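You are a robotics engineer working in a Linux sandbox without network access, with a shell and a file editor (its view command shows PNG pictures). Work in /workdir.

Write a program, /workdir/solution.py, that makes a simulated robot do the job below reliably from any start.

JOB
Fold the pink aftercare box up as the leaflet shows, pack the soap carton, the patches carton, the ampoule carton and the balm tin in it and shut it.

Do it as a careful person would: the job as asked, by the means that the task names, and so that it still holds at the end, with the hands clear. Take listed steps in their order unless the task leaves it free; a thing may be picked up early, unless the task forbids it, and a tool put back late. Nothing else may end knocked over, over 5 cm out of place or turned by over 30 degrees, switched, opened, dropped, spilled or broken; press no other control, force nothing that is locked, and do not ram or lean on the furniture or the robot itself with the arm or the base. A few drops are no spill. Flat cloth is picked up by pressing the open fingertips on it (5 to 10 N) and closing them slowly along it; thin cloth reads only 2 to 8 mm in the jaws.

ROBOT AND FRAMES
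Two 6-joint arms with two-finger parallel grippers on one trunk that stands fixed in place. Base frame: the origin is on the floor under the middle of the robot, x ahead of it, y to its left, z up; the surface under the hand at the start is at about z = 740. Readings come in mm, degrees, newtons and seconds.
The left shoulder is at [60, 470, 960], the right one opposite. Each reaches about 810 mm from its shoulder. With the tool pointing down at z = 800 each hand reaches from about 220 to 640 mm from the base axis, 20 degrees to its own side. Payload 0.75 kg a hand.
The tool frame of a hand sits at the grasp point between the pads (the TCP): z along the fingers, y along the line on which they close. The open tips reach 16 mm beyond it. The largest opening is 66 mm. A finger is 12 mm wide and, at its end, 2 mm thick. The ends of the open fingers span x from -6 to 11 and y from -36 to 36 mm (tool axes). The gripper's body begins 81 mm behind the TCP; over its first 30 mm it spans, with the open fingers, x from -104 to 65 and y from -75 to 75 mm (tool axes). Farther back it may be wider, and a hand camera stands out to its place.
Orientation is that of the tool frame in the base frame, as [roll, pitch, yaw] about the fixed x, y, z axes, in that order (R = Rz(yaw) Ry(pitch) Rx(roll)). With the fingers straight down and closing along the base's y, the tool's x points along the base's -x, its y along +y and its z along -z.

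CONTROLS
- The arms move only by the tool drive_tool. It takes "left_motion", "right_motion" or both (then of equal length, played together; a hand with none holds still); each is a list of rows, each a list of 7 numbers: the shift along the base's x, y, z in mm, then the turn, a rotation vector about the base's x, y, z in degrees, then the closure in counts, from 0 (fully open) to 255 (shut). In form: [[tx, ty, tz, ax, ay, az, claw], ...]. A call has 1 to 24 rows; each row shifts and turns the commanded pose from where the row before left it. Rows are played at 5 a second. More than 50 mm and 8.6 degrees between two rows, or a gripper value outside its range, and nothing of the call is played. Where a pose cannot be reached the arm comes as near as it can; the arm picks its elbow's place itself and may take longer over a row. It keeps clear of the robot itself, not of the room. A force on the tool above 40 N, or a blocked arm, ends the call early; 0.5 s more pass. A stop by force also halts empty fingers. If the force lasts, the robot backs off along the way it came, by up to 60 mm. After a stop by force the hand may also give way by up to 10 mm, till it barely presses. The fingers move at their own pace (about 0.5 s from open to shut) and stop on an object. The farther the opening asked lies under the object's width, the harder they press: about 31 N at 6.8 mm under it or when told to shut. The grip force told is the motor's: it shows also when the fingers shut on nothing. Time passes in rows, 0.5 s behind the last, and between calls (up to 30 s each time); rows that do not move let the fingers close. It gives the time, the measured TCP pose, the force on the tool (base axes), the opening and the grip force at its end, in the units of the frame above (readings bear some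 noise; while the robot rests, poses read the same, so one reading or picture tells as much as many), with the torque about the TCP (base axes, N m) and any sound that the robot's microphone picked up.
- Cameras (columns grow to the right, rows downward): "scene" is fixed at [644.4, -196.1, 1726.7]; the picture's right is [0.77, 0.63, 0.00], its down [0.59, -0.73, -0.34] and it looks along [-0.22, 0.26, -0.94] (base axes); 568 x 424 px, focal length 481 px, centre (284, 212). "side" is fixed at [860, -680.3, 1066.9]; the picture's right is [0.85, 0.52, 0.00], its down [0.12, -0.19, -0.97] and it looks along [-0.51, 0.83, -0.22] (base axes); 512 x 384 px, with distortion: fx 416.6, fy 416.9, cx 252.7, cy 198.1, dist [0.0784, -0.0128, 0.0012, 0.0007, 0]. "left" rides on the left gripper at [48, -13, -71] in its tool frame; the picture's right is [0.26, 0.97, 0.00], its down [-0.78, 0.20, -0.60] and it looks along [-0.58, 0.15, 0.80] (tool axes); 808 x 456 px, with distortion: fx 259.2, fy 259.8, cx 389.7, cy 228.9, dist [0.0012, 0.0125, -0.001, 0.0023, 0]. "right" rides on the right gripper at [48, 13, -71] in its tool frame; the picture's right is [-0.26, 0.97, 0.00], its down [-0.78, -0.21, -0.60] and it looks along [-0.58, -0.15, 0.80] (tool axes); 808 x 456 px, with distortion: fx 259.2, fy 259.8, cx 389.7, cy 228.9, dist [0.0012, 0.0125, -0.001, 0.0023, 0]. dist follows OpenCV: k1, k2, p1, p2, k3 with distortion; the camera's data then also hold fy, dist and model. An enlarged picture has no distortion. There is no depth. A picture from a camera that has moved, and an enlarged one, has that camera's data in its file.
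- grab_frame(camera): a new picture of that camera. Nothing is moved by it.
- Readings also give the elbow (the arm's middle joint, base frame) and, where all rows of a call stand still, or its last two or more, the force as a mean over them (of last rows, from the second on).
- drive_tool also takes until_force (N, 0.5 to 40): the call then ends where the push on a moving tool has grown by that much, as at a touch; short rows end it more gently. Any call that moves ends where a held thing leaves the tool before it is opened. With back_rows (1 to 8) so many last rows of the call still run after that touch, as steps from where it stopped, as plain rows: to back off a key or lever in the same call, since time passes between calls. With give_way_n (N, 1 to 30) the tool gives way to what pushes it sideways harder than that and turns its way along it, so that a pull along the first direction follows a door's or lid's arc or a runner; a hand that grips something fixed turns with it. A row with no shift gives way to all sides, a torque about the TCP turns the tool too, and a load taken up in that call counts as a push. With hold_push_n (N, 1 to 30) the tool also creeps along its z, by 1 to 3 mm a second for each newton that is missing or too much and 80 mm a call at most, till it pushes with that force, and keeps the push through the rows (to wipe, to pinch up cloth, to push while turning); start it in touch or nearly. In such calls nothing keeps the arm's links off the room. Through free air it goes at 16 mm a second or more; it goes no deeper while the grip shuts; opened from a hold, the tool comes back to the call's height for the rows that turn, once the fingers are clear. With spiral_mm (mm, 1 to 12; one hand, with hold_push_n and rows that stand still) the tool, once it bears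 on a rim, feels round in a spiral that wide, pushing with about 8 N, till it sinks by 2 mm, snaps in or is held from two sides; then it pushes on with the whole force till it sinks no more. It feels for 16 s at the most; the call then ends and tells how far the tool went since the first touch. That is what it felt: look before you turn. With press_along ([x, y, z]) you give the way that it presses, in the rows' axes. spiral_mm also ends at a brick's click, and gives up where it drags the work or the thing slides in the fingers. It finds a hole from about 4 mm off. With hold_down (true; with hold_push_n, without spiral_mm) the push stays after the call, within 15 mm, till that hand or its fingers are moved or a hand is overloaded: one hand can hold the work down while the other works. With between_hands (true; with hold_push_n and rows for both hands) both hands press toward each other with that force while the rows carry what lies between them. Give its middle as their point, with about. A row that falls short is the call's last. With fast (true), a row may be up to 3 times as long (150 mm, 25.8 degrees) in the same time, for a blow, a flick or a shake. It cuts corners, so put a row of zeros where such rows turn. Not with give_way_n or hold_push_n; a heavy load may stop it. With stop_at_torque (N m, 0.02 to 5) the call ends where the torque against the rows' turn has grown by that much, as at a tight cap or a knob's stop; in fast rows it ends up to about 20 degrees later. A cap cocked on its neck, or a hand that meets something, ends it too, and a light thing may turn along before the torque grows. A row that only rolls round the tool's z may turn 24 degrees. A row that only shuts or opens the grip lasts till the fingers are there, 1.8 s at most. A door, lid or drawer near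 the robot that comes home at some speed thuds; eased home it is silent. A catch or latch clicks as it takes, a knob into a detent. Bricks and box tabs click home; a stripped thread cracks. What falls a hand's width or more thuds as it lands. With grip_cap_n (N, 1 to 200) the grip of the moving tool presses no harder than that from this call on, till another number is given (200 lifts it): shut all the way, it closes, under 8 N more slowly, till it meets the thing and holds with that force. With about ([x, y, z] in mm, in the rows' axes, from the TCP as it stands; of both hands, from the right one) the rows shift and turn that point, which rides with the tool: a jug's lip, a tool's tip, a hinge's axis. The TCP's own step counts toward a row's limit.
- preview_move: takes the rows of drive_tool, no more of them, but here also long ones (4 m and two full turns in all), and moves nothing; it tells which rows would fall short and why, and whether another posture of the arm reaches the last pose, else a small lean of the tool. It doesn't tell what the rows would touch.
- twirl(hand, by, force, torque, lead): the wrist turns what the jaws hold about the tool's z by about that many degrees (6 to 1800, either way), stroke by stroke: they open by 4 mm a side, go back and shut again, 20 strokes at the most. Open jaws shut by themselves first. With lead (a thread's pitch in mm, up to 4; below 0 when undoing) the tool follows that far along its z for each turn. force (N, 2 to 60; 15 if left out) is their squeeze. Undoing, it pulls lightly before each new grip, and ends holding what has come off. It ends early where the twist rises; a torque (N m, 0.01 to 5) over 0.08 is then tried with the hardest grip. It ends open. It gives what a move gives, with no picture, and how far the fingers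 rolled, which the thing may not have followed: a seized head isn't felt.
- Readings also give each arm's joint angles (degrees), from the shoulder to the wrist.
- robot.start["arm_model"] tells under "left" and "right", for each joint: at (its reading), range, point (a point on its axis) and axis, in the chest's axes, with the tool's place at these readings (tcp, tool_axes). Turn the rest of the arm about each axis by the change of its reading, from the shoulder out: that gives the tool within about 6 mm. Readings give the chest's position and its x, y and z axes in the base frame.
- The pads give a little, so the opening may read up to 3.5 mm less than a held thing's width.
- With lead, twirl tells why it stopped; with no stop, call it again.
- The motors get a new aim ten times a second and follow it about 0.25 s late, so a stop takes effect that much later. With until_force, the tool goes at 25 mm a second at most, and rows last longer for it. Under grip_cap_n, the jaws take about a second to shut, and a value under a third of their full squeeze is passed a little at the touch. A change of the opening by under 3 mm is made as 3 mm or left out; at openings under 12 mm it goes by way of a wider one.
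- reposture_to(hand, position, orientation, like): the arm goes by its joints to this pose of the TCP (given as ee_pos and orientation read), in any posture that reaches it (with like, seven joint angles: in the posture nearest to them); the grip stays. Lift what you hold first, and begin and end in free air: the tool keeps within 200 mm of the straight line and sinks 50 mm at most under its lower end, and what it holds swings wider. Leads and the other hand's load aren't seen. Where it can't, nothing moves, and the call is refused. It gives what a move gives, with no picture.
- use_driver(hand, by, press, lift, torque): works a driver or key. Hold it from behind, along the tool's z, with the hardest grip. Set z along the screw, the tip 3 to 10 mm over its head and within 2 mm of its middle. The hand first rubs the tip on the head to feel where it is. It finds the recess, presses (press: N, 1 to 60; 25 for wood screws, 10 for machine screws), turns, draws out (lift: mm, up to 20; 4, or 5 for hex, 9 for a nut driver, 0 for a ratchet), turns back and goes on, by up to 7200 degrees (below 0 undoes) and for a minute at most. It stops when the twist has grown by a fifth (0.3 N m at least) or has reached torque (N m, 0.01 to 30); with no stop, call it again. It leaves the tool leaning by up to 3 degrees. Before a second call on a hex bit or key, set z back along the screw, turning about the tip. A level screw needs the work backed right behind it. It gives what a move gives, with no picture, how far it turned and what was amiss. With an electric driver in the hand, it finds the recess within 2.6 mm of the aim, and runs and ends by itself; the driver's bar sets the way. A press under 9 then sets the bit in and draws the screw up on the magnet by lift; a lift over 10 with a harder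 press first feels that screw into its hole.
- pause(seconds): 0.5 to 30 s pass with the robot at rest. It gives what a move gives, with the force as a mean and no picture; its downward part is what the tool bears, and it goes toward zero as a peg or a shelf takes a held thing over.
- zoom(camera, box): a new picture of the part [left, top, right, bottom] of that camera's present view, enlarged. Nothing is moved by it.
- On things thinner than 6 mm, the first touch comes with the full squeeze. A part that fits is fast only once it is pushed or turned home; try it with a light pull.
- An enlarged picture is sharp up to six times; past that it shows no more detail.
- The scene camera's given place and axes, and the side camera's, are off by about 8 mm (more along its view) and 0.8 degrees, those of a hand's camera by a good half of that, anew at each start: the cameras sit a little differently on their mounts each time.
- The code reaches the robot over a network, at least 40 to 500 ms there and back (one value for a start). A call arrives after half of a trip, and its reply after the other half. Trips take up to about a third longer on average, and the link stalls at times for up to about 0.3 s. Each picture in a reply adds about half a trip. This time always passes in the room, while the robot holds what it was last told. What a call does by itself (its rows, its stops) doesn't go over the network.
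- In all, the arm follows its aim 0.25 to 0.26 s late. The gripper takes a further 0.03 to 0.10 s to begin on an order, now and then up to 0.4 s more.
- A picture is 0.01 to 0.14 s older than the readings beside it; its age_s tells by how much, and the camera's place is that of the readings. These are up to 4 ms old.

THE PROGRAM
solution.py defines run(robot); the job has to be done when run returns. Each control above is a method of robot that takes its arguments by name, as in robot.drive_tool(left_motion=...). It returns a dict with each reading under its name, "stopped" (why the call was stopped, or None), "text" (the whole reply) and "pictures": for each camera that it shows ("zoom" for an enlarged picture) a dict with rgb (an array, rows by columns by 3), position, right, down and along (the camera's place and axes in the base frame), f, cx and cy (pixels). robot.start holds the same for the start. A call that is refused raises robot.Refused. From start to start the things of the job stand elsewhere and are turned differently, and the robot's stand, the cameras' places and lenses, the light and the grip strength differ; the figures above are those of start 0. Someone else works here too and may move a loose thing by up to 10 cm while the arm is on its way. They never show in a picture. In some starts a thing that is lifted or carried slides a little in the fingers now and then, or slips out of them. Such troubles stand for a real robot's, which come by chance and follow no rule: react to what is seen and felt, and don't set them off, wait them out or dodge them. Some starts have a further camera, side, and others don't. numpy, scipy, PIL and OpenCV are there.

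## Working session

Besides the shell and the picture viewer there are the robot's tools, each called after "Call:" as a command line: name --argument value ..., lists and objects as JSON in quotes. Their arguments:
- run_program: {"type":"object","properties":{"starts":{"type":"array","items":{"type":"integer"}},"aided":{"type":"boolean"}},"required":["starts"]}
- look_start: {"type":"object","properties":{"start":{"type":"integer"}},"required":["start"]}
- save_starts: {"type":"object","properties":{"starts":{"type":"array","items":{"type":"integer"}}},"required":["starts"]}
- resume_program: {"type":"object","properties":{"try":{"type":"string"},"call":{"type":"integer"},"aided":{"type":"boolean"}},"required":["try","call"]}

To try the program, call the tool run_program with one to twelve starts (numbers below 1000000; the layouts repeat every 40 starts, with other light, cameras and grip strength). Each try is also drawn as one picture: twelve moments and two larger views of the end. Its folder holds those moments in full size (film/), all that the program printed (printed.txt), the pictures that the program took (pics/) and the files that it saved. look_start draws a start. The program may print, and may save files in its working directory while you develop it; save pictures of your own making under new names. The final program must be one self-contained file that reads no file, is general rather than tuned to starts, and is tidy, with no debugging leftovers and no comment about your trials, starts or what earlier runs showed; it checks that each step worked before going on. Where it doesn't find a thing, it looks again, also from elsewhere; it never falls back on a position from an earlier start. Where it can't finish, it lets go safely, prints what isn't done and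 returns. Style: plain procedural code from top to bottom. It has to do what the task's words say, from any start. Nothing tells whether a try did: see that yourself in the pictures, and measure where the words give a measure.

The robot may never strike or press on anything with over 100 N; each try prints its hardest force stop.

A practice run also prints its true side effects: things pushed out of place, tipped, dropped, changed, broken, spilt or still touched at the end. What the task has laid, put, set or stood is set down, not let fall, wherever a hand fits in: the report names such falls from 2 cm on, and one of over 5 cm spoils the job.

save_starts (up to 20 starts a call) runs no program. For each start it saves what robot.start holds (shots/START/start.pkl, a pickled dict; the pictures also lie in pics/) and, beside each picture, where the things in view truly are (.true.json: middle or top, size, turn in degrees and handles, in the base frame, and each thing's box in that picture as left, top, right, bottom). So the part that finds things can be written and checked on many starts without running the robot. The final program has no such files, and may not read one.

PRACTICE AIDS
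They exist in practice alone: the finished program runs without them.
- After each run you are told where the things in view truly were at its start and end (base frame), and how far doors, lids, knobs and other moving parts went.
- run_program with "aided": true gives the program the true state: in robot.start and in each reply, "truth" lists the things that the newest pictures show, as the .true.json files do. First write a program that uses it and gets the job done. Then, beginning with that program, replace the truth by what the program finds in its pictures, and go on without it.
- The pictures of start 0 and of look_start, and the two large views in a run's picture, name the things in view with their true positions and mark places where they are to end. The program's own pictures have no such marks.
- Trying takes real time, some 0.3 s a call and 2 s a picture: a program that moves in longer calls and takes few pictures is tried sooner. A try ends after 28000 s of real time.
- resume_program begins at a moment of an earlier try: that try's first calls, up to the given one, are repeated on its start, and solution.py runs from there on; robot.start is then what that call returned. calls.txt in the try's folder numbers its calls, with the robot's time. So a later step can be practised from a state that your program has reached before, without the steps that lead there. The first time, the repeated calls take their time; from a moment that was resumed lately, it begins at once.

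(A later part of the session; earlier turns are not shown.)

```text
truly, at the start (base frame, mm): pink aftercare box middle [361.0, 89.0, 741.0], turned -40.0 degrees; soap carton middle [485.0, -88.0, 758.0], turned -51.0 degrees; pink aftercare box inside top [362.0, 90.0, 743.0], turned -40.0 degrees; patches carton middle [634.0, -95.0, 757.0], turned -51.0 degrees; ampoule carton middle [570.0, -18.0, 757.0], turned -51.0 degrees; balm tin middle [549.0, -165.0, 757.0], turned -51.0 degrees; pink aftercare box right front ear middle [388.0, -54.0, 741.0], turned to -0.0 degrees (shut 90.0, open 0.0); pink aftercare box inner wall middle [265.0, -26.0, 741.0], turned to -0.0 degrees (shut 90.0, open 0.0); pink aftercare box wall top middle [283.0, -5.0, 741.0], turned to -0.0 degrees (shut 90.0, open 0.0); aftercare board middle [559.0, -91.0, 744.0], turned -51.0 degrees; pink aftercare box left side middle [275.0, 160.0, 741.0], turned to -0.0 degrees (shut 90.0, open 0.0); pink aftercare box right side middle [447.0, 17.0, 741.0], turned to -0.0 degrees (shut 90.0, open 0.0); pink aftercare box front wall middle [302.0, 18.0, 741.0], turned to -0.0 degrees (shut 90.0, open 0.0); pink aftercare box left back ear middle [333.0, 231.0, 741.0], turned to 0.0 degrees (shut 90.0, open 0.0); pink aftercare box back wall middle [420.0, 159.0, 741.0], turned to -0.0 degrees (shut 90.0, open 0.0); pink aftercare box left front ear middle [216.0, 89.0, 741.0], turned to -0.0 degrees (shut 90.0, open 0.0)
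truly, at the end (base frame, mm): pink aftercare box middle [327.0, 37.0, 741.0], turned -43.0 degrees; soap carton middle [329.0, 92.0, 753.0], turned -42.0 degrees; pink aftercare box inside top [328.0, 38.0, 743.0], turned -43.0 degrees; patches carton middle [383.0, 38.0, 752.0], turned -44.0 degrees; ampoule carton middle [348.0, 6.0, 752.0], turned -43.0 degrees; balm tin middle [294.0, 56.0, 752.0], turned -35.0 degrees; pink aftercare box left lid wing middle [323.0, 152.0, 846.0], turned to 90.3 degrees (shut 90.0, open 0.0); pink aftercare box lid flap middle [383.0, 97.0, 911.0], turned to 70.0 degrees (shut 90.0, open 0.0); pink aftercare box lid middle [396.0, 111.0, 842.0], turned to 38.5 degrees (shut 90.0, open 0.0); pink aftercare box left back ear middle [328.0, 124.0, 768.0], turned to 86.8 degrees (shut 90.0, open 0.0); pink aftercare box left side middle [263.0, 96.0, 767.0], turned to 88.8 degrees (shut 90.0, open 0.0); pink aftercare box back wall middle [384.0, 98.0, 761.0], turned to 50.2 degrees (shut 90.0, open 0.0); pink aftercare box right lid wing middle [443.0, 41.0, 846.0], turned to 90.0 degrees (shut 90.0, open 0.0); pink aftercare box right front ear middle [326.0, -49.0, 768.0], turned to 89.6 degrees (shut 90.0, open 0.0); pink aftercare box right back ear middle [414.0, 45.0, 768.0], turned to 86.5 degrees (shut 90.0, open 0.0); pink aftercare box wall top middle [284.0, -10.0, 793.0], turned to 77.2 degrees (shut 90.0, open 0.0)
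truly, parts that move: pink aftercare box right front ear turns from 90 (shut) to 0 (open) degrees: -0 at the start, -12.8 to 135 on the way, 89.6 at the end; pink aftercare box inner wall turns from 90 (shut) to 0 (open) degrees: -0 at the start, -0 to 123.6 on the way, 101.8 at the end; pink aftercare box wall top turns from 90 (shut) to 0 (open) degrees: -0 at the start, -0.4 to 87.3 on the way, 77.2 at the end; pink aftercare box left side turns from 90 (shut) to 0 (open) degrees: -0 at the start, -0 to 138.2 on the way, 88.8 at the end; pink aftercare box right side turns from 90 (shut) to 0 (open) degrees: -0 at the start, -0 to 140.3 on the way, 88.8 at the end; pink aftercare box front wall turns from 90 (shut) to 0 (open) degrees: -0 at the start, -0.2 to 91.9 on the way, 89.6 at the end; pink aftercare box left back ear turns from 90 (shut) to 0 (open) degrees: 0 at the start, -7.4 to 148.3 on the way, 86.8 at the end; pink aftercare box back wall turns from 90 (shut) to 0 (open) degrees: -0 at the start, -3.7 to 90.5 on the way, 50.2 at the end
Could not shut the lid: the flap lands on the front wall
Could not shut the lid: the flap lands on the front wall
Could not shut the lid: the flap lands on the front wall
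Could not shut the lid: the flap lands on the front wall
Could not shut the lid: the flap lands on the front wall
Could not shut the lid: the flap lands on the front wall

start 77: the program ran to its end; ended at 1350 s after 630 calls; force stops 0; side effects: care box is still touched; care box back is still touched; picture: runs/094_start77/film.png
truly, at the start (base frame, mm): pink aftercare box middle [337.0, 89.0, 741.0], turned -21.0 degrees; soap carton middle [477.0, -87.0, 758.0], turned -53.0 degrees; pink aftercare box inside top [337.0, 90.0, 743.0], turned -21.0 degrees; patches carton middle [625.0, -102.0, 757.0], turned -53.0 degrees; ampoule carton middle [565.0, -22.0, 757.0], turned -53.0 degrees; balm tin middle [537.0, -168.0, 757.0], turned -53.0 degrees; pink aftercare box back wall middle [370.0, 175.0, 741.0], turned to -0.0 degrees (shut 90.0, open 0.0); pink aftercare box left back ear middle [265.0, 214.0, 741.0], turned to 0.0 degrees (shut 90.0, open 0.0); pink aftercare box left side middle [232.0, 129.0, 741.0], turned to -0.0 degrees (shut 90.0, open 0.0); pink aftercare box lid middle [401.0, 256.0, 741.0], turned to -0.0 degrees (shut 90.0, open 0.0); pink aftercare box front wall middle [304.0, 2.0, 741.0], turned to -0.0 degrees (shut 90.0, open 0.0); pink aftercare box right back ear middle [474.0, 134.0, 741.0], turned to 0.0 degrees (shut 90.0, open 0.0); pink aftercare box right side middle [442.0, 48.0, 741.0], turned to -0.0 degrees (shut 90.0, open 0.0); pink aftercare box left lid wing middle [308.0, 295.0, 741.0], turned to 0.0 degrees (shut 90.0, open 0.0); pink aftercare box left front ear middle [199.0, 42.0, 741.0], turned to -0.0 degrees (shut 90.0, open 0.0); pink aftercare box wall top middle [293.0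, -25.0, 741.0], turned to -0.0 degrees (shut 90.0, open 0.0)
truly, at the end (base frame, mm): pink aftercare box middle [226.0, 314.0, 804.0], turned -167.0 degrees; soap carton middle [477.0, -87.0, 758.0], turned -53.0 degrees; pink aftercare box inside top [227.0, 313.0, 805.0], turned -167.0 degrees; patches carton middle [625.0, -102.0, 757.0], turned -53.0 degrees; ampoule carton middle [565.0, -22.0, 757.0], turned -53.0 degrees; balm tin middle [537.0, -168.0, 757.0], turned -53.0 degrees; pink aftercare box wall top middle [242.0, 377.0, 855.0], turned to 80.9 degrees (shut 90.0, open 0.0); pink aftercare box right back ear middle [201.0, 238.0, 849.0], turned to 83.9 degrees (shut 90.0, open 0.0); pink aftercare box left back ear middle [300.0, 262.0, 791.0], turned to 86.2 degrees (shut 90.0, open 0.0); pink aftercare box right side middle [166.0, 298.0, 869.0], turned to 88.9 degrees (shut 90.0, open 0.0); pink aftercare box inner wall middle [230.0, 373.0, 833.0], turned to 98.2 degrees (shut 90.0, open 0.0); pink aftercare box front wall middle [228.0, 380.0, 833.0], turned to 89.5 degrees (shut 90.0, open 0.0); pink aftercare box right front ear middle [180.0, 366.0, 861.0], turned to 89.6 degrees (shut 90.0, open 0.0); pink aftercare box left side middle [313.0, 331.0, 783.0], turned to 88.8 degrees (shut 90.0, open 0.0); pink aftercare box left front ear middle [278.0, 388.0, 804.0], turned to 89.6 degrees (shut 90.0, open 0.0); pink aftercare box back wall middle [242.0, 224.0, 795.0], turned to 0.4 degrees (shut 90.0, open 0.0)
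truly, parts that move: pink aftercare box back wall turns from 90 (shut) to 0 (open) degrees: -0 at the start, -2.5 to 0.6 on the way, 0.4 at the end; pink aftercare box left back ear turns from 90 (shut) to 0 (open) degrees: 0 at the start, -10.7 to 149.1 on the way, 86.2 at the end; pink aftercare box left side turns from 90 (shut) to 0 (open) degrees: -0 at the start, -0 to 140.2 on the way, 88.8 at the end; pink aftercare box lid turns from 90 (shut) to 0 (open) degrees: -0 at the start, -2.6 to 0.6 on the way, 0.6 at the end; pink aftercare box front wall turns from 90 (shut) to 0 (open) degrees: -0 at the start, -0.3 to 90.5 on the way, 89.5 at the end; pink aftercare box right back ear turns from 90 (shut) to 0 (open) degrees: 0 at the start, -17.4 to 145.4 on the way, 83.9 at the end; pink aftercare box right side turns from 90 (shut) to 0 (open) degrees: -0 at the start, -0 to 142.5 on the way, 88.9 at the end; pink aftercare box left lid wing turns from 90 (shut) to 0 (open) degrees: 0 at the start, 0 to 53.1 on the way, 27.3 at the end
Could not crease the wings: the box is not to be seen from near
Could not crease the wings: the box is not to be seen
Could not crease the wings: the box is not to be seen
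Could not crease the wings: the box is not to be seen
Could not crease the wings: the box is not to be seen
Could not crease the wings: the box is not to be seen

start 78: the program ran to its end; ended at 1220 s after 577 calls; force stops 0; side effects: care box is still touched; care box back is still touched; picture: runs/094_start78/film.png
truly, at the start (base frame, mm): pink aftercare box middle [341.0, 170.0, 741.0], turned -36.0 degrees; soap carton middle [453.0, -97.0, 758.0], turned -44.0 degrees; pink aftercare box inside top [342.0, 171.0, 743.0], turned -36.0 degrees; patches carton middle [601.0, -88.0, 757.0], turned -44.0 degrees; ampoule carton middle [530.0, -18.0, 757.0], turned -44.0 degrees; balm tin middle [525.0, -167.0, 757.0], turned -44.0 degrees; pink aftercare box back wall middle [396.0, 244.0, 741.0], turned to -0.0 degrees (shut 90.0, open 0.0); pink aftercare box right side middle [431.0, 103.0, 741.0], turned to -0.0 degrees (shut 90.0, open 0.0); pink aftercare box right back ear middle [486.0, 177.0, 741.0], turned to 0.0 degrees (shut 90.0, open 0.0); pink aftercare box left side middle [251.0, 236.0, 741.0], turned to -0.0 degrees (shut 90.0, open 0.0); pink aftercare box left back ear middle [305.0, 310.0, 741.0], turned to 0.0 degrees (shut 90.0, open 0.0); pink aftercare box front wall middle [286.0, 96.0, 741.0], turned to -0.0 degrees (shut 90.0, open 0.0); pink aftercare box lid middle [447.0, 314.0, 741.0], turned to -0.0 degrees (shut 90.0, open 0.0); pink aftercare box right front ear middle [376.0, 29.0, 741.0], turned to -0.0 degrees (shut 90.0, open 0.0); pink aftercare box wall top middle [269.0, 72.0, 741.0], turned to -0.0 degrees (shut 90.0, open 0.0); pink aftercare box right lid wing middle [530.0, 257.0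, 741.0], turned to 0.0 degrees (shut 90.0, open 0.0)
truly, at the end (base frame, mm): pink aftercare box middle [109.0, 207.0, 835.0], turned -108.0 degrees; soap carton middle [453.0, -97.0, 758.0], turned -44.0 degrees; pink aftercare box inside top [111.0, 207.0, 836.0], turned -108.0 degrees; patches carton middle [601.0, -88.0, 757.0], turned -44.0 degrees; ampoule carton middle [530.0, -18.0, 757.0], turned -44.0 degrees; balm tin middle [525.0, -167.0, 757.0], turned -44.0 degrees; pink aftercare box left lid wing middle [313.0, 247.0, 840.0], turned to 21.6 degrees (shut 90.0, open 0.0); pink aftercare box left back ear middle [189.0, 244.0, 861.0], turned to 86.0 degrees (shut 90.0, open 0.0); pink aftercare box lid middle [280.0, 153.0, 833.0], turned to -0.3 degrees (shut 90.0, open 0.0); pink aftercare box lid flap middle [359.0, 128.0, 833.0], turned to 1.4 degrees (shut 90.0, open 0.0); pink aftercare box back wall middle [197.0, 180.0, 834.0], turned to -0.5 degrees (shut 90.0, open 0.0); pink aftercare box left side middle [135.0, 290.0, 860.0], turned to 88.8 degrees (shut 90.0, open 0.0); pink aftercare box right lid wing middle [259.0, 74.0, 852.0], turned to 89.5 degrees (shut 90.0, open 0.0); pink aftercare box right back ear middle [154.0, 132.0, 861.0], turned to 85.1 degrees (shut 90.0, open 0.0); pink aftercare box left front ear middle [66.0, 281.0, 861.0], turned to 89.6 degrees (shut 90.0, open 0.0); pink aftercare box wall top middle [49.0, 226.0, 886.0], turned to 81.0 degrees (shut 90.0, open 0.0)
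truly, parts that move: pink aftercare box back wall turns from 90 (shut) to 0 (open) degrees: -0 at the start, -2.6 to 2 on the way, -0.5 at the end; pink aftercare box right side turns from 90 (shut) to 0 (open) degrees: -0 at the start, -0 to 142.4 on the way, 88.8 at the end; pink aftercare box right back ear turns from 90 (shut) to 0 (open) degrees: 0 at the start, -14.5 to 146.9 on the way, 85.1 at the end; pink aftercare box left side turns from 90 (shut) to 0 (open) degrees: -0 at the start, -0 to 140.1 on the way, 88.8 at the end; pink aftercare box left back ear turns from 90 (shut) to 0 (open) degrees: 0 at the start, -11.5 to 149 on the way, 86 at the end; pink aftercare box front wall turns from 90 (shut) to 0 (open) degrees: -0 at the start, -0.1 to 90.5 on the way, 89.5 at the end; pink aftercare box lid turns from 90 (shut) to 0 (open) degrees: -0 at the start, -2.7 to 0.3 on the way, -0.3 at the end; pink aftercare box right front ear turns from 90 (shut) to 0 (open) degrees: -0 at the start, -14.5 to 136.1 on the way, 89.6 at the end
Could not crease the wings: the box is not to be seen from near
Could not crease the wings: the box is not to be seen
Could not crease the wings: the box is not to be seen
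Could not crease the wings: the box is not to be seen
Could not crease the wings: the box is not to be seen
Could not crease the wings: the box is not to be seen

start 79: the program ran to its end; ended at 2281 s after 1125 calls; force stops 0; side effects: none; picture: runs/094_start79/film.png
truly, at the start (base frame, mm): pink aftercare box middle [321.0, 155.0, 741.0], turned -27.0 degrees; soap carton middle [446.0, -72.0, 758.0], turned -57.0 degrees; pink aftercare box inside top [322.0, 157.0, 743.0], turned -27.0 degrees; patches carton middle [593.0, -95.0, 757.0], turned -57.0 degrees; ampoule carton middle [538.0, -12.0, 757.0], turned -57.0 degrees; balm tin middle [501.0, -156.0, 757.0], turned -57.0 degrees; pink aftercare box front wall middle [279.0, 73.0, 741.0], turned to -0.0 degrees (shut 90.0, open 0.0); pink aftercare box right side middle [421.0, 104.0, 741.0], turned to -0.0 degrees (shut 90.0, open 0.0); pink aftercare box wall top middle [266.0, 47.0, 741.0], turned to -0.0 degrees (shut 90.0, open 0.0); pink aftercare box right front ear middle [379.0, 22.0, 741.0], turned to -0.0 degrees (shut 90.0, open 0.0); pink aftercare box back wall middle [363.0, 237.0, 741.0], turned to -0.0 degrees (shut 90.0, open 0.0); pink aftercare box inner wall middle [253.0, 22.0, 741.0], turned to 0.0 degrees (shut 90.0, open 0.0); pink aftercare box left side middle [221.0, 206.0, 741.0], turned to -0.0 degrees (shut 90.0, open 0.0); pink aftercare box right back ear middle [462.0, 186.0, 741.0], turned to 0.0 degrees (shut 90.0, open 0.0); pink aftercare box left front ear middle [179.0, 124.0, 741.0], turned to -0.0 degrees (shut 90.0, open 0.0); pink aftercare box left back ear middle [263.0, 288.0, 741.0], turned to 0.0 degrees (shut 90.0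, open 0.0)
truly, at the end (base frame, mm): pink aftercare box middle [331.0, 29.0, 741.0], turned -41.0 degrees; soap carton middle [330.0, 82.0, 753.0], turned -42.0 degrees; pink aftercare box inside top [333.0, 31.0, 743.0], turned -41.0 degrees; patches carton middle [386.0, 31.0, 752.0], turned -42.0 degrees; ampoule carton middle [352.0, -9.0, 752.0], turned -40.0 degrees; balm tin middle [296.0, 40.0, 752.0], turned -42.0 degrees; pink aftercare box left lid wing middle [325.0, 147.0, 846.0], turned to 89.9 degrees (shut 90.0, open 0.0); pink aftercare box lid flap middle [389.0, 96.0, 912.0], turned to 69.8 degrees (shut 90.0, open 0.0); pink aftercare box lid middle [399.0, 108.0, 842.0], turned to 36.3 degrees (shut 90.0, open 0.0); pink aftercare box left back ear middle [330.0, 117.0, 768.0], turned to 86.1 degrees (shut 90.0, open 0.0); pink aftercare box right lid wing middle [449.0, 40.0, 846.0], turned to 90.2 degrees (shut 90.0, open 0.0); pink aftercare box back wall middle [386.0, 92.0, 761.0], turned to 49.9 degrees (shut 90.0, open 0.0); pink aftercare box left side middle [266.0, 86.0, 767.0], turned to 88.7 degrees (shut 90.0, open 0.0); pink aftercare box right front ear middle [334.0, -56.0, 768.0], turned to 89.6 degrees (shut 90.0, open 0.0); pink aftercare box wall top middle [290.0, -19.0, 793.0], turned to 74.6 degrees (shut 90.0, open 0.0); pink aftercare box right back ear middle [417.0, 39.0, 768.0], turned to 90.1 degrees (shut 90.0, open 0.0)
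truly, parts that move: pink aftercare box front wall turns from 90 (shut) to 0 (open) degrees: -0 at the start, -0.2 to 93.1 on the way, 89.7 at the end; pink aftercare box right side turns from 90 (shut) to 0 (open) degrees: -0 at the start, -0 to 142.9 on the way, 88.8 at the end; pink aftercare box wall top turns from 90 (shut) to 0 (open) degrees: -0 at the start, -0.5 to 84.7 on the way, 74.6 at the end; pink aftercare box right front ear turns from 90 (shut) to 0 (open) degrees: -0 at the start, -18.6 to 134.8 on the way, 89.6 at the end; pink aftercare box back wall turns from 90 (shut) to 0 (open) degrees: -0 at the start, -9.4 to 90.5 on the way, 49.9 at the end; pink aftercare box inner wall turns from 90 (shut) to 0 (open) degrees: 0 at the start, -0.1 to 122.3 on the way, 104.4 at the end; pink aftercare box left side turns from 90 (shut) to 0 (open) degrees: -0 at the start, -0 to 139.3 on the way, 88.7 at the end; pink aftercare box right back ear turns from 90 (shut) to 0 (open) degrees: 0 at the start, -18.6 to 157.4 on the way, 90.1 at the end
Could not shut the lid: the flap lands on the front wall
Could not shut the lid: the flap lands on the front wall
Could not shut the lid: the flap lands on the front wall
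Could not shut the lid: the flap lands on the front wall
Could not shut the lid: the flap lands on the front wall
Could not shut the lid: the flap lands on the front wall

start 80: the program ran to its end; ended at 1764 s after 915 calls; force stops 0; side effects: none; picture: runs/094_start80/film.png
truly, at the start (base frame, mm): pink aftercare box middle [360.0, 153.0, 741.0], turned -32.0 degrees; soap carton middle [454.0, -73.0, 758.0], turned -62.0 degrees; pink aftercare box inside top [361.0, 155.0, 743.0], turned -32.0 degrees; patches carton middle [599.0, -109.0, 757.0], turned -62.0 degrees; ampoule carton middle [551.0, -21.0, 757.0], turned -62.0 degrees; balm tin middle [502.0, -161.0, 757.0], turned -62.0 degrees; pink aftercare box left side middle [265.0, 212.0, 741.0], turned to -0.0 degrees (shut 90.0, open 0.0); pink aftercare box left front ear middle [216.0, 134.0, 741.0], turned to -0.0 degrees (shut 90.0, open 0.0); pink aftercare box inner wall middle [282.0, 26.0, 741.0], turned to -0.0 degrees (shut 90.0, open 0.0); pink aftercare box front wall middle [312.0, 75.0, 741.0], turned to -0.0 degrees (shut 90.0, open 0.0); pink aftercare box left back ear middle [313.0, 290.0, 741.0], turned to 0.0 degrees (shut 90.0, open 0.0); pink aftercare box right front ear middle [407.0, 16.0, 741.0], turned to -0.0 degrees (shut 90.0, open 0.0); pink aftercare box back wall middle [409.0, 232.0, 741.0], turned to -0.0 degrees (shut 90.0, open 0.0); pink aftercare box wall top middle [297.0, 50.0, 741.0], turned to -0.0 degrees (shut 90.0, open 0.0); aftercare board middle [527.0, -91.0, 744.0], turned -62.0 degrees; pink aftercare box right side middle [456.0, 94.0, 741.0], turned to -0.0 degrees (shut 90.0, open 0.0)
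truly, at the end (base frame, mm): pink aftercare box middle [344.0, 54.0, 741.0], turned -42.0 degrees; soap carton middle [340.0, 95.0, 753.0], turned -42.0 degrees; pink aftercare box inside top [345.0, 55.0, 743.0], turned -42.0 degrees; patches carton middle [397.0, 53.0, 752.0], turned -40.0 degrees; ampoule carton middle [361.0, 11.0, 752.0], turned -42.0 degrees; balm tin middle [304.0, 60.0, 752.0], turned -51.0 degrees; pink aftercare box left back ear middle [343.0, 140.0, 767.0], turned to 89.6 degrees (shut 90.0, open 0.0); pink aftercare box left lid wing middle [286.0, 113.0, 770.0], turned to 89.8 degrees (shut 90.0, open 0.0); pink aftercare box left side middle [280.0, 112.0, 767.0], turned to 89.8 degrees (shut 90.0, open 0.0); pink aftercare box back wall middle [389.0, 104.0, 767.0], turned to 87.7 degrees (shut 90.0, open 0.0); pink aftercare box lid middle [349.0, 59.0, 789.0], turned to 95.3 degrees (shut 90.0, open 0.0); pink aftercare box right front ear middle [344.0, -31.0, 767.0], turned to 89.6 degrees (shut 90.0, open 0.0); pink aftercare box right back ear middle [429.0, 62.0, 767.0], turned to 89.5 degrees (shut 90.0, open 0.0); pink aftercare box left front ear middle [259.0, 46.0, 767.0], turned to 89.6 degrees (shut 90.0, open 0.0); pink aftercare box wall top middle [301.0, 7.0, 792.0], turned to 94.6 degrees (shut 90.0, open 0.0); pink aftercare box lid flap middle [306.0, 13.0, 765.0], turned to 82.9 degrees (shut 90.0, open 0.0)
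truly, parts that move: pink aftercare box left side turns from 90 (shut) to 0 (open) degrees: -0 at the start, -0 to 141.3 on the way, 89.8 at the end; pink aftercare box left front ear turns from 90 (shut) to 0 (open) degrees: -0 at the start, -13.9 to 136.6 on the way, 89.6 at the end; pink aftercare box inner wall turns from 90 (shut) to 0 (open) degrees: -0 at the start, -0 to 123 on the way, 85.9 at the end; pink aftercare box front wall turns from 90 (shut) to 0 (open) degrees: -0 at the start, -1.8 to 90.5 on the way, 89.5 at the end; pink aftercare box left back ear turns from 90 (shut) to 0 (open) degrees: 0 at the start, -13.8 to 147.8 on the way, 89.6 at the end; pink aftercare box right front ear turns from 90 (shut) to 0 (open) degrees: -0 at the start, -11.9 to 131 on the way, 89.6 at the end; pink aftercare box back wall turns from 90 (shut) to 0 (open) degrees: -0 at the start, -2.5 to 90.5 on the way, 87.7 at the end; pink aftercare box wall top turns from 90 (shut) to 0 (open) degrees: -0 at the start, -0.5 to 94.6 on the way, 94.6 at the end
Trying again: the balm tin has slipped out of the fingers

start 81: the program ran to its end; ended at 2423 s after 1115 calls; force stops 1, the hardest at 44 N; side effects: none; picture: runs/094_start81/film.png
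truly, at the start (base frame, mm): pink aftercare box middle [326.0, 136.0, 741.0], turned -58.0 degrees; soap carton middle [455.0, -70.0, 758.0], turned -49.0 degrees; pink aftercare box inside top [327.0, 136.0, 743.0], turned -58.0 degrees; patches carton middle [603.0, -73.0, 757.0], turned -49.0 degrees; ampoule carton middle [537.0, 2.0, 757.0], turned -49.0 degrees; balm tin middle [521.0, -145.0, 757.0], turned -49.0 degrees; pink aftercare box right front ear middle [308.0, -9.0, 741.0], turned to -0.0 degrees (shut 90.0, open 0.0); pink aftercare box right side middle [386.0, 41.0, 741.0], turned to -0.0 degrees (shut 90.0, open 0.0); aftercare board middle [529.0, -72.0, 744.0], turned -49.0 degrees; pink aftercare box wall top middle [223.0, 71.0, 741.0], turned to -0.0 degrees (shut 90.0, open 0.0); pink aftercare box inner wall middle [199.0, 55.0, 741.0], turned to -0.0 degrees (shut 90.0, open 0.0); pink aftercare box front wall middle [248.0, 86.0, 741.0], turned to -0.0 degrees (shut 90.0, open 0.0); pink aftercare box left side middle [266.0, 230.0, 741.0], turned to -0.0 degrees (shut 90.0, open 0.0); pink aftercare box back wall middle [404.0, 185.0, 741.0], turned to -0.0 degrees (shut 90.0, open 0.0); pink aftercare box right back ear middle [463.0, 90.0, 741.0], turned to 0.0 degrees (shut 90.0, open 0.0); pink aftercare box left back ear middle [343.0, 279.0, 741.0], turned to 0.0 degrees (shut 90.0, open 0.0)
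truly, at the end (base frame, mm): pink aftercare box middle [325.0, 27.0, 741.0], turned -43.0 degrees; soap carton middle [325.0, 81.0, 753.0], turned -43.0 degrees; pink aftercare box inside top [326.0, 28.0, 743.0], turned -43.0 degrees; patches carton middle [378.0, 30.0, 752.0], turned -43.0 degrees; ampoule carton middle [349.0, -13.0, 752.0], turned -40.0 degrees; balm tin middle [293.0, 43.0, 752.0], turned -37.0 degrees; pink aftercare box left lid wing middle [322.0, 143.0, 846.0], turned to 91.6 degrees (shut 90.0, open 0.0); pink aftercare box lid flap middle [383.0, 89.0, 913.0], turned to 64.3 degrees (shut 90.0, open 0.0); pink aftercare box lid middle [395.0, 101.0, 842.0], turned to 38.0 degrees (shut 90.0, open 0.0); pink aftercare box left back ear middle [327.0, 114.0, 767.0], turned to 87.7 degrees (shut 90.0, open 0.0); pink aftercare box left side middle [262.0, 87.0, 767.0], turned to 89.0 degrees (shut 90.0, open 0.0); pink aftercare box back wall middle [382.0, 87.0, 761.0], turned to 50.1 degrees (shut 90.0, open 0.0); pink aftercare box right lid wing middle [441.0, 31.0, 846.0], turned to 90.8 degrees (shut 90.0, open 0.0); pink aftercare box right front ear middle [323.0, -59.0, 768.0], turned to 89.6 degrees (shut 90.0, open 0.0); pink aftercare box wall top middle [281.0, -19.0, 793.0], turned to 79.8 degrees (shut 90.0, open 0.0); pink aftercare box right back ear middle [412.0, 34.0, 767.0], turned to 86.3 degrees (shut 90.0, open 0.0)
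truly, parts that move: pink aftercare box right front ear turns from 90 (shut) to 0 (open) degrees: -0 at the start, -12.8 to 135.9 on the way, 89.6 at the end; pink aftercare box right side turns from 90 (shut) to 0 (open) degrees: -0 at the start, -0 to 140.8 on the way, 89 at the end; pink aftercare box wall top turns from 90 (shut) to 0 (open) degrees: -0 at the start, -0.3 to 87.7 on the way, 79.8 at the end; pink aftercare box inner wall turns from 90 (shut) to 0 (open) degrees: -0 at the start, -0 to 123 on the way, 99.2 at the end; pink aftercare box front wall turns from 90 (shut) to 0 (open) degrees: -0 at the start, -0.1 to 90.7 on the way, 89.5 at the end; pink aftercare box left side turns from 90 (shut) to 0 (open) degrees: -0 at the start, -0 to 141.9 on the way, 89 at the end; pink aftercare box back wall turns from 90 (shut) to 0 (open) degrees: -0 at the start, -3.8 to 90.5 on the way, 50.1 at the end; pink aftercare box right back ear turns from 90 (shut) to 0 (open) degrees: 0 at the start, -12.8 to 144.9 on the way, 86.3 at the end
Could not pack the ampoule carton: stopped in row 5 (right hand): the force on the tool passed its limit at 44 N (the readings are from after the stop); the commanded pose is now the measured one
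Could not shut the lid: the flap lands on the front wall
Could not shut the lid: the flap lands on the front wall
Could not shut the lid: the flap lands on the front wall
Could not shut the lid: the flap lands on the front wall
Could not shut the lid: the flap lands on the front wall
Could not shut the lid: the flap lands on the front wall

start 82: the program ran to its end; ended at 1552 s after 627 calls; force stops 1, the hardest at 40 N; side effects: care box is still touched; care box lid is still touched; picture: runs/094_start82/film.png
truly, at the start (base frame, mm): pink aftercare box middle [293.0, 150.0, 741.0], turned -52.0 degrees; soap carton middle [469.0, -81.0, 758.0], turned -44.0 degrees; pink aftercare box inside top [294.0, 151.0, 743.0], turned -52.0 degrees; patches carton middle [617.0, -72.0, 757.0], turned -44.0 degrees; ampoule carton middle [546.0, -3.0, 757.0], turned -44.0 degrees; balm tin middle [541.0, -151.0, 757.0], turned -44.0 degrees; pink aftercare box back wall middle [365.0, 207.0, 741.0], turned to -0.0 degrees (shut 90.0, open 0.0); pink aftercare box right side middle [362.0, 62.0, 741.0], turned to -0.0 degrees (shut 90.0, open 0.0); pink aftercare box front wall middle [220.0, 93.0, 741.0], turned to -0.0 degrees (shut 90.0, open 0.0); pink aftercare box left side middle [223.0, 238.0, 741.0], turned to -0.0 degrees (shut 90.0, open 0.0); pink aftercare box right back ear middle [434.0, 119.0, 741.0], turned to 0.0 degrees (shut 90.0, open 0.0); pink aftercare box right front ear middle [290.0, 5.0, 741.0], turned to -0.0 degrees (shut 90.0, open 0.0); pink aftercare box left back ear middle [295.0, 295.0, 741.0], turned to 0.0 degrees (shut 90.0, open 0.0); pink aftercare box wall top middle [198.0, 75.0, 741.0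], turned to -0.0 degrees (shut 90.0, open 0.0); pink aftercare box lid middle [433.0, 261.0, 741.0], turned to -0.0 degrees (shut 90.0, open 0.0); pink aftercare box left front ear middle [151.0, 180.0, 741.0], turned to -0.0 degrees (shut 90.0, open 0.0)
truly, at the end (base frame, mm): pink aftercare box middle [116.0, 225.0, 835.0], turned -141.0 degrees; soap carton middle [469.0, -81.0, 758.0], turned -44.0 degrees; pink aftercare box inside top [117.0, 223.0, 837.0], turned -141.0 degrees; patches carton middle [617.0, -72.0, 757.0], turned -44.0 degrees; ampoule carton middle [546.0, -3.0, 757.0], turned -44.0 degrees; balm tin middle [541.0, -151.0, 757.0], turned -44.0 degrees; pink aftercare box left back ear middle [202.0, 211.0, 862.0], turned to 86.4 degrees (shut 90.0, open 0.0); pink aftercare box left side middle [183.0, 279.0, 861.0], turned to 88.8 degrees (shut 90.0, open 0.0); pink aftercare box left lid wing middle [308.0, 145.0, 842.0], turned to 23.4 degrees (shut 90.0, open 0.0); pink aftercare box left front ear middle [121.0, 310.0, 861.0], turned to 89.6 degrees (shut 90.0, open 0.0); pink aftercare box back wall middle [174.0, 153.0, 836.0], turned to -0.6 degrees (shut 90.0, open 0.0); pink aftercare box lid middle [229.0, 85.0, 835.0], turned to -0.7 degrees (shut 90.0, open 0.0); pink aftercare box wall top middle [76.0, 274.0, 886.0], turned to 81.1 degrees (shut 90.0, open 0.0); pink aftercare box inner wall middle [78.0, 271.0, 861.0], turned to 98.0 degrees (shut 90.0, open 0.0); pink aftercare box front wall middle [74.0, 277.0, 860.0], turned to 89.5 degrees (shut 90.0, open 0.0); pink aftercare box right back ear middle [111.0, 137.0, 862.0], turned to 85.0 degrees (shut 90.0, open 0.0)
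truly, parts that move: pink aftercare box back wall turns from 90 (shut) to 0 (open) degrees: -0 at the start, -3.2 to 3.6 on the way, -0.6 at the end; pink aftercare box right side turns from 90 (shut) to 0 (open) degrees: -0 at the start, -0 to 140.8 on the way, 88.8 at the end; pink aftercare box front wall turns from 90 (shut) to 0 (open) degrees: -0 at the start, -2.3 to 90.5 on the way, 89.5 at the end; pink aftercare box left side turns from 90 (shut) to 0 (open) degrees: -0 at the start, -0 to 142 on the way, 88.8 at the end; pink aftercare box right back ear turns from 90 (shut) to 0 (open) degrees: 0 at the start, -12.9 to 145.3 on the way, 85 at the end; pink aftercare box right front ear turns from 90 (shut) to 0 (open) degrees: -0 at the start, -12.9 to 135.8 on the way, 89.6 at the end; pink aftercare box left back ear turns from 90 (shut) to 0 (open) degrees: 0 at the start, -16.1 to 148 on the way, 86.4 at the end; pink aftercare box wall top turns from 90 (shut) to 0 (open) degrees: -0 at the start, -0.8 to 84.2 on the way, 81.1 at the end
Could not fold the right side up: stopped in row 2 (left hand): the force on the tool passed its limit at 40 N (the readings are from after the stop); the commanded pose is now the measured one
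Could not crease the wings: the box is not to be seen from near
Could not crease the wings: the box is not to be seen
Could not crease the wings: the box is not to be seen
Could not crease the wings: the box is not to be seen
Could not crease the wings: the box is not to be seen
Could not crease the wings: the box is not to be seen
```

```bash
cd /workdir && cat prog/e_flat.py
```

```text
# ---------------------------------------------------------------- sliding the blank

def in_base(frame, point):
    return frame[1] + frame[0] @ point


def drag_forces(spots, goal, press):
    """The sideways force at each spot that overcomes the friction under the two pressed panels."""
    now = state['box']
    corners = np.array([(x, y, 0) for x in (-85, 85) for y in (-66, 66, 118, 240)], float)
    way = np.array([in_base(goal, corner) - in_base(now, corner) for corner in corners]) @ now[0]
    friction = 0.1 * press * way / (np.linalg.norm(way, axis=1)[:, None] + 1)
    lever = (spots['left'] - spots['right']) * (1, 1, 0)
    torque = np.cross(corners - (spots['left'] + spots['right']) / 2, friction).sum(0)[2]
    couple = torque * np.cross(UP, lever) / (lever @ lever)
    return {'left': friction.sum(0) / 2 + couple, 'right': friction.sum(0) / 2 - couple}


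def slide_blank(goal, press=13):
    """Both hands press on flat panels and drag the blank toward this frame."""
    now = state['box']
    near = [np.array(spot) for spot in ((40, -95, CARD), (40, -30, CARD), (55, 25, CARD))]
    if state['angles']['right front ear'] > 20:
        near = [np.array(spot) for spot in ((20, -10, CARD), (35, 30, CARD))]
    clear = [spot for spot in near if in_base(now, spot)[0] > 285 and in_base(goal, spot)[0] > 285]
    spots = {'left': np.array((-30, 200, CARD)), 'right': (clear or near[::-1])[0]}
    forces = drag_forces(spots, goal, press)

    def at(hand, frame, up=0, push=(0, 0, 0)):
        return reaching_pose(hand, in_base(frame, spots[hand]) + UP * up, push=frame[0] @ push)

    for hand in HANDS:
        rise(hand, 90)
    approach('left', lambda: at('left', state['box'], 130)._replace(width=OPEN))
    if box_shift(now) > 20:
        return
    now = state['box']
    travel('right', at('right', now, 90))
    go(**{hand: [at(hand, now, 80), at(hand, now, 12)] for hand in HANDS})
    go(25, **{hand: [at(hand, now), at(hand, now, push=-press * UP)] for hand in HANDS})
    start, end = (np.r_[frame[1][:2], yaw_of(frame[0])] for frame in (now, goal))
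    frames = [flat_frame(*place) for place in np.linspace(start, end, int(box_shift(goal) / 6) + 3)]
    play({hand: [command for frame in frames[:1] * 2 + frames + frames[-1:] * 2
                 for command in commands_for(hand, [at(hand, frame, push=forces[hand] - press * UP)], 200, rows=1)]
          for hand in HANDS})
    state['box'] = goal
    go(**{hand: [at(hand, goal, push=-4 * UP), at(hand, goal), at(hand, goal, 90)] for hand in HANDS})


def arrange(x, y, yaw, leeway=12):
    """Slides the blank till it lies about here."""
    goal = flat_frame(x, y, yaw)
    if box_shift(goal) < leeway:
        return
    for _ in range(6):
        slide_blank(goal)
        approach('left', lambda: reaching_pose('left', in_base(state['box'], (-30, 200, 130)), OPEN))
        if box_shift(goal) < min(leeway, 10):
            return park('right')
    raise Trouble('the blank does not slide into place')


# ---------------------------------------------------------------- folding a panel that lies flat

# How the left hand takes each panel: the point on its crease, the panel's length, which way the
# tool's x runs along the crease, the hand's lean along the crease, and how hard it presses.
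PINCHES = {'left side': ((-86.5, 35), 49.7, -1, 0, 26), 'right side': ((86.5, 0), 49.7, 1, 9, 26),
           'inner wall': ((0, -124.5), 48.5, -1, 0, 24), 'flap': ((0, 240.7), 43.2, 1, 0, 24),
           'right wing': ((82.2, 194), 41.8, 1, 11, 26), 'left wing': ((-82.2, 194), 41.8, 1, 0, 22)}


def pinch_lean(name):
    """The lean keeps the wrist off its singularity, but a leaning tip slips off an edge that lies flat."""
    return PINCHES[name][3] * (fold_of(name) > 4.5)


def pinch_axes(name):
    """The way out from the crease, the hand's axes when upright, and which finger is the inner one."""
    outward = np.array([*PANELS[name][2], 0.0])
    R = tool_axes(-UP, PINCHES[name][2] * np.cross(UP, outward))
    return outward, R @ turned((0, 1, 0), pinch_lean(name)), -int(np.sign(R[:, 1] @ outward))


def pinch_pose(name, inset, tilt, width, press=0, up=0, squeeze=0):
    """The inner fingertip stands this far inside the crease; the tilt about it raises the outer one."""
    outward, R, inner = pinch_axes(name)
    R = turned(CREASE_AXIS[name], tilt) @ R
    tip = np.array([*PINCHES[name][0], CARD + up]) - inset * outward
    return pose(tip, R[:, 2], R[:, 0], width, inner, -press * UP, squeeze)


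def pinch_width(angle, tilt, inset, length):
    """The opening at which the outer finger just touches the panel."""
    edge = np.array([length * cosd(angle) + 1.2 * sind(angle) + inset, length * sind(angle) - 1.2 * cosd(angle) - 1.3])
    height = edge @ (-sind(tilt), cosd(tilt))
    width = edge @ (cosd(tilt), sind(tilt)) - 0.105 * height
    if height > 0:
        width = max(width, (inset * sind(angle) + 1.2 + 1.3 * cosd(angle)) / sind(angle - tilt))
    return width


def level_tilt(name, inset, width):
    """Feels the tilt at which the inner tip stands on the card and the outer one on the table."""
    inner = pinch_axes(name)[2]
    go(left=[pinch_pose(name, inset - out, 3, width, up=up) for up, out in ((70, 9), (40, 9), (8, 0))])
    go(20, left=[pinch_pose(name, inset, 3, width, press) for press in (0, 13)])
    on_card = tip_now('left', inner)[2]
    lag = tip_now('left', -inner)[2] - on_card - width * sind(3)
    go(20, left=[pinch_pose(name, inset, -2.3, width, 13), pinch_pose(name, inset, -7, width, 13, up=5.3)])
    on_table = tip_now('left', -inner)[2]
    lag += on_table - tip_now('left', inner)[2] + width * sind(7)
    return np.degrees((on_table - on_card - lag / 2) / width) - 0.5


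def tip_inset(name):
    """How far inside the crease the inner tip stands."""
    outward, _, inner = pinch_axes(name)
    return (PINCHES[name][0] - tip_now('left', inner)[:2]) @ outward[:2]


def end_pinch(name, inset, tilt, release):
    """Goes through the poses that release the panel, and takes the open hand up."""
    go(40, left=release + [pinch_pose(name, inset, now, OPEN, up=8) for now in (tilt, 5)])
    go(left=pinch_pose(name, inset, 3, OPEN, up=80))
    resync('left')


def shut_on_edge(name, inset):
    """Holds the blank down with one tip, and shuts the other on the flat panel's cut edge. Returns the opening."""
    _, length, _, _, press = PINCHES[name]
    width = min(65, length + inset + 7)
    tilt = level_tilt(name, inset, width) + 0.4
    go(20, left=pinch_pose(name, inset, tilt, width, press))
    go(100, cap=13, left=[pinch_pose(name, inset, tilt + more, length + inset, press, squeeze=SHUT)
                         for more in (0, 0, *np.linspace(0, 3.5, 7))])
    return reading('left', 'gripper_width')


def catch_edge(name, inset):
    """Lifts a flat panel by its cut edge, so far that its crease breaks."""
    span = PINCHES[name][1] + inset
    beyond = shut_on_edge(name, inset) - span
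    # the tip has to stand on the narrow wall top, or else the wrong one of its two creases breaks
    if name == 'inner wall' and beyond > 3.5:
        end_pinch(name, inset, 5, [pinch_pose(name, inset, 5, OPEN, 8)])
        inset -= beyond - 1
        shut_on_edge(name, inset)
    path, tilt, rest = [pinch_pose(name, inset, 22, span - 1, PINCHES[name][4], squeeze=SHUT)], 22, 9.0
    if pinch_lean(name) == PINCHES[name][3]:
        path, tilt, rest = path + [pinch_pose(name, inset, 48, span - 5, 19, squeeze=SHUT)], 48, 26.0
    go(left=path)
    # the inner tip has slid into the crease, and would wedge there if the hand pulled it back
    inset, width = tip_inset(name), reading('left', 'gripper_width')
    go(20, left=pinch_pose(name, inset, tilt, width, 19, squeeze=SHUT))
    wait(3)
    caught = reading('left', 'gripper_width') > span - 20
    end_pinch(name, inset, tilt, [pinch_pose(name, inset, tilt, width + 3, 8), pinch_pose(name, inset, tilt, width + 6, up=4)])
    state['angles'].update(creases_for(name, rest if caught else 4.0))


def stroke_plan(angle, goal, inset, length):
    """Panel angle, hand tilt and opening along a stroke that keeps the outer finger under the panel."""
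    height = length * sind(angle - 2) - inset * sind(2)
    top = min(44, np.degrees(np.arcsin(min(1, 0.65 * length / inset))))
    touch = inset * sind(top)
    plan = []
    for now in np.linspace(angle, goal, int(max(0, goal - angle) / 9) + 2):
        least = max(min(height, 22), height - 0.6 * (now - angle))
        tilt = max([2] + [tilt for tilt in np.arange(2, top, 0.5)
                          if length * sind(now - tilt) - inset * sind(tilt) >= least or now - tilt > 90])
        if now > 90 + top:
            tilt = min(tilt, 1 + np.degrees(np.arctan2(touch * sind(now) - 1.2 * cosd(now) - 1.3,
                                                       inset + touch * cosd(now) + 1.2 * sind(now))))
        plan.append((now, tilt, pinch_width(now, tilt, inset, length)))
    return plan


def bend_panel(name, inset, goal):
    """Holds the blank down with one tip, and bends the raised panel on by tilting and shutting the hand."""
    _, length, _, _, press = PINCHES[name]
    outward, angle = pinch_axes(name)[0], fold_of(name)
    go(80, left=[pinch_pose(name, inset, 4, OPEN, up=up) for up in (70, 8)])
    aim = inset + 0.8 * off_aim('left') @ state['box'][0] @ outward
    go(25, left=[pinch_pose(name, aim, 4, OPEN, up=4), pinch_pose(name, aim, 4, OPEN), pinch_pose(name, aim, 2, OPEN, press)])
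    inset = felt = tip_inset(name)
    width = min(65, pinch_width(angle, 2, inset, length))
    if angle < 50:
        go(35, cap=8, left=[pinch_pose(name, inset, 2, width, press, squeeze=8)] * 4)
        extra = reading('left', 'gripper_width') - width
        felt += extra if extra > -5.5 and angle < 40 else 0
    plan = stroke_plan(angle + 8 * (angle >= 40), goal, felt, length)
    while len(plan) > 1:
        part = [step for step in plan[1:] if step[2] > plan[0][2] - 9] or plan[1:2]
        squeeze = 5 if part[0][0] - part[0][1] < 52 else 1
        go(60, cap=8 if part[0][0] < 105 else 11,
           left=[pinch_pose(name, inset, tilt, width, press, squeeze=squeeze) for _, tilt, width in part])
        plan = plan[len(part):]
        reached, tilt, width = plan[0]
        if reading('left', 'gripper_width') > width + 4:
            go(60, left=pinch_pose(name, inset, tilt, reading('left', 'gripper_width'), press, squeeze=squeeze))
            break
    wait(5)
    held = arms['left']['aim']
    end_pinch(name, inset, tilt, [held._replace(load=held.load / 2), pinch_pose(name, inset, tilt, OPEN, 8)])
    state['angles'].update(creases_for(name, max(angle, 0.6 * (reached - 3))))


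def look_at_panel(name):
    """Takes the left hand over a panel, to where it shows against the table, and tells whether the box was in place."""
    before = state['box']
    approach('left', lambda: pinch_pose(name, 75, 3, OPEN, up=90), around(name, max(40, 80 - fold_of(name))))
    return box_shift(before) < 12


def fold_flat(name, rest, place, inset=7):
    """Folds a panel up from the table till it stays at about this angle; place() puts the box right."""
    length = PINCHES[name][1]
    goal, leeway = rest / 0.6 + 3, 4
    for _ in range(12):
        place()
        in_place = look_at_panel(name)
        angle = fold_of(name)
        if angle > rest - leeway:
            return
        if not in_place:
            continue
        if angle < 15:
            catch_edge(name, inset)
        else:
            deep = min(0.72 * length if goal < 145 else length + 4, 58 - length * cosd(angle))
            reach = 75 + 99.4 * deep / length
            bend_panel(name, deep, min(goal, reach))
            leeway += 2.5 * (reach >= goal)
    raise Trouble(f'the {name} does not stay up')


def fold_left_side():
    fold_flat('left side', 85, lambda: arrange(382, 175, -32, 14))


def fold_right_side():
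    fold_flat('right side', 85, lambda: arrange(362, 168, -32, 16))
```

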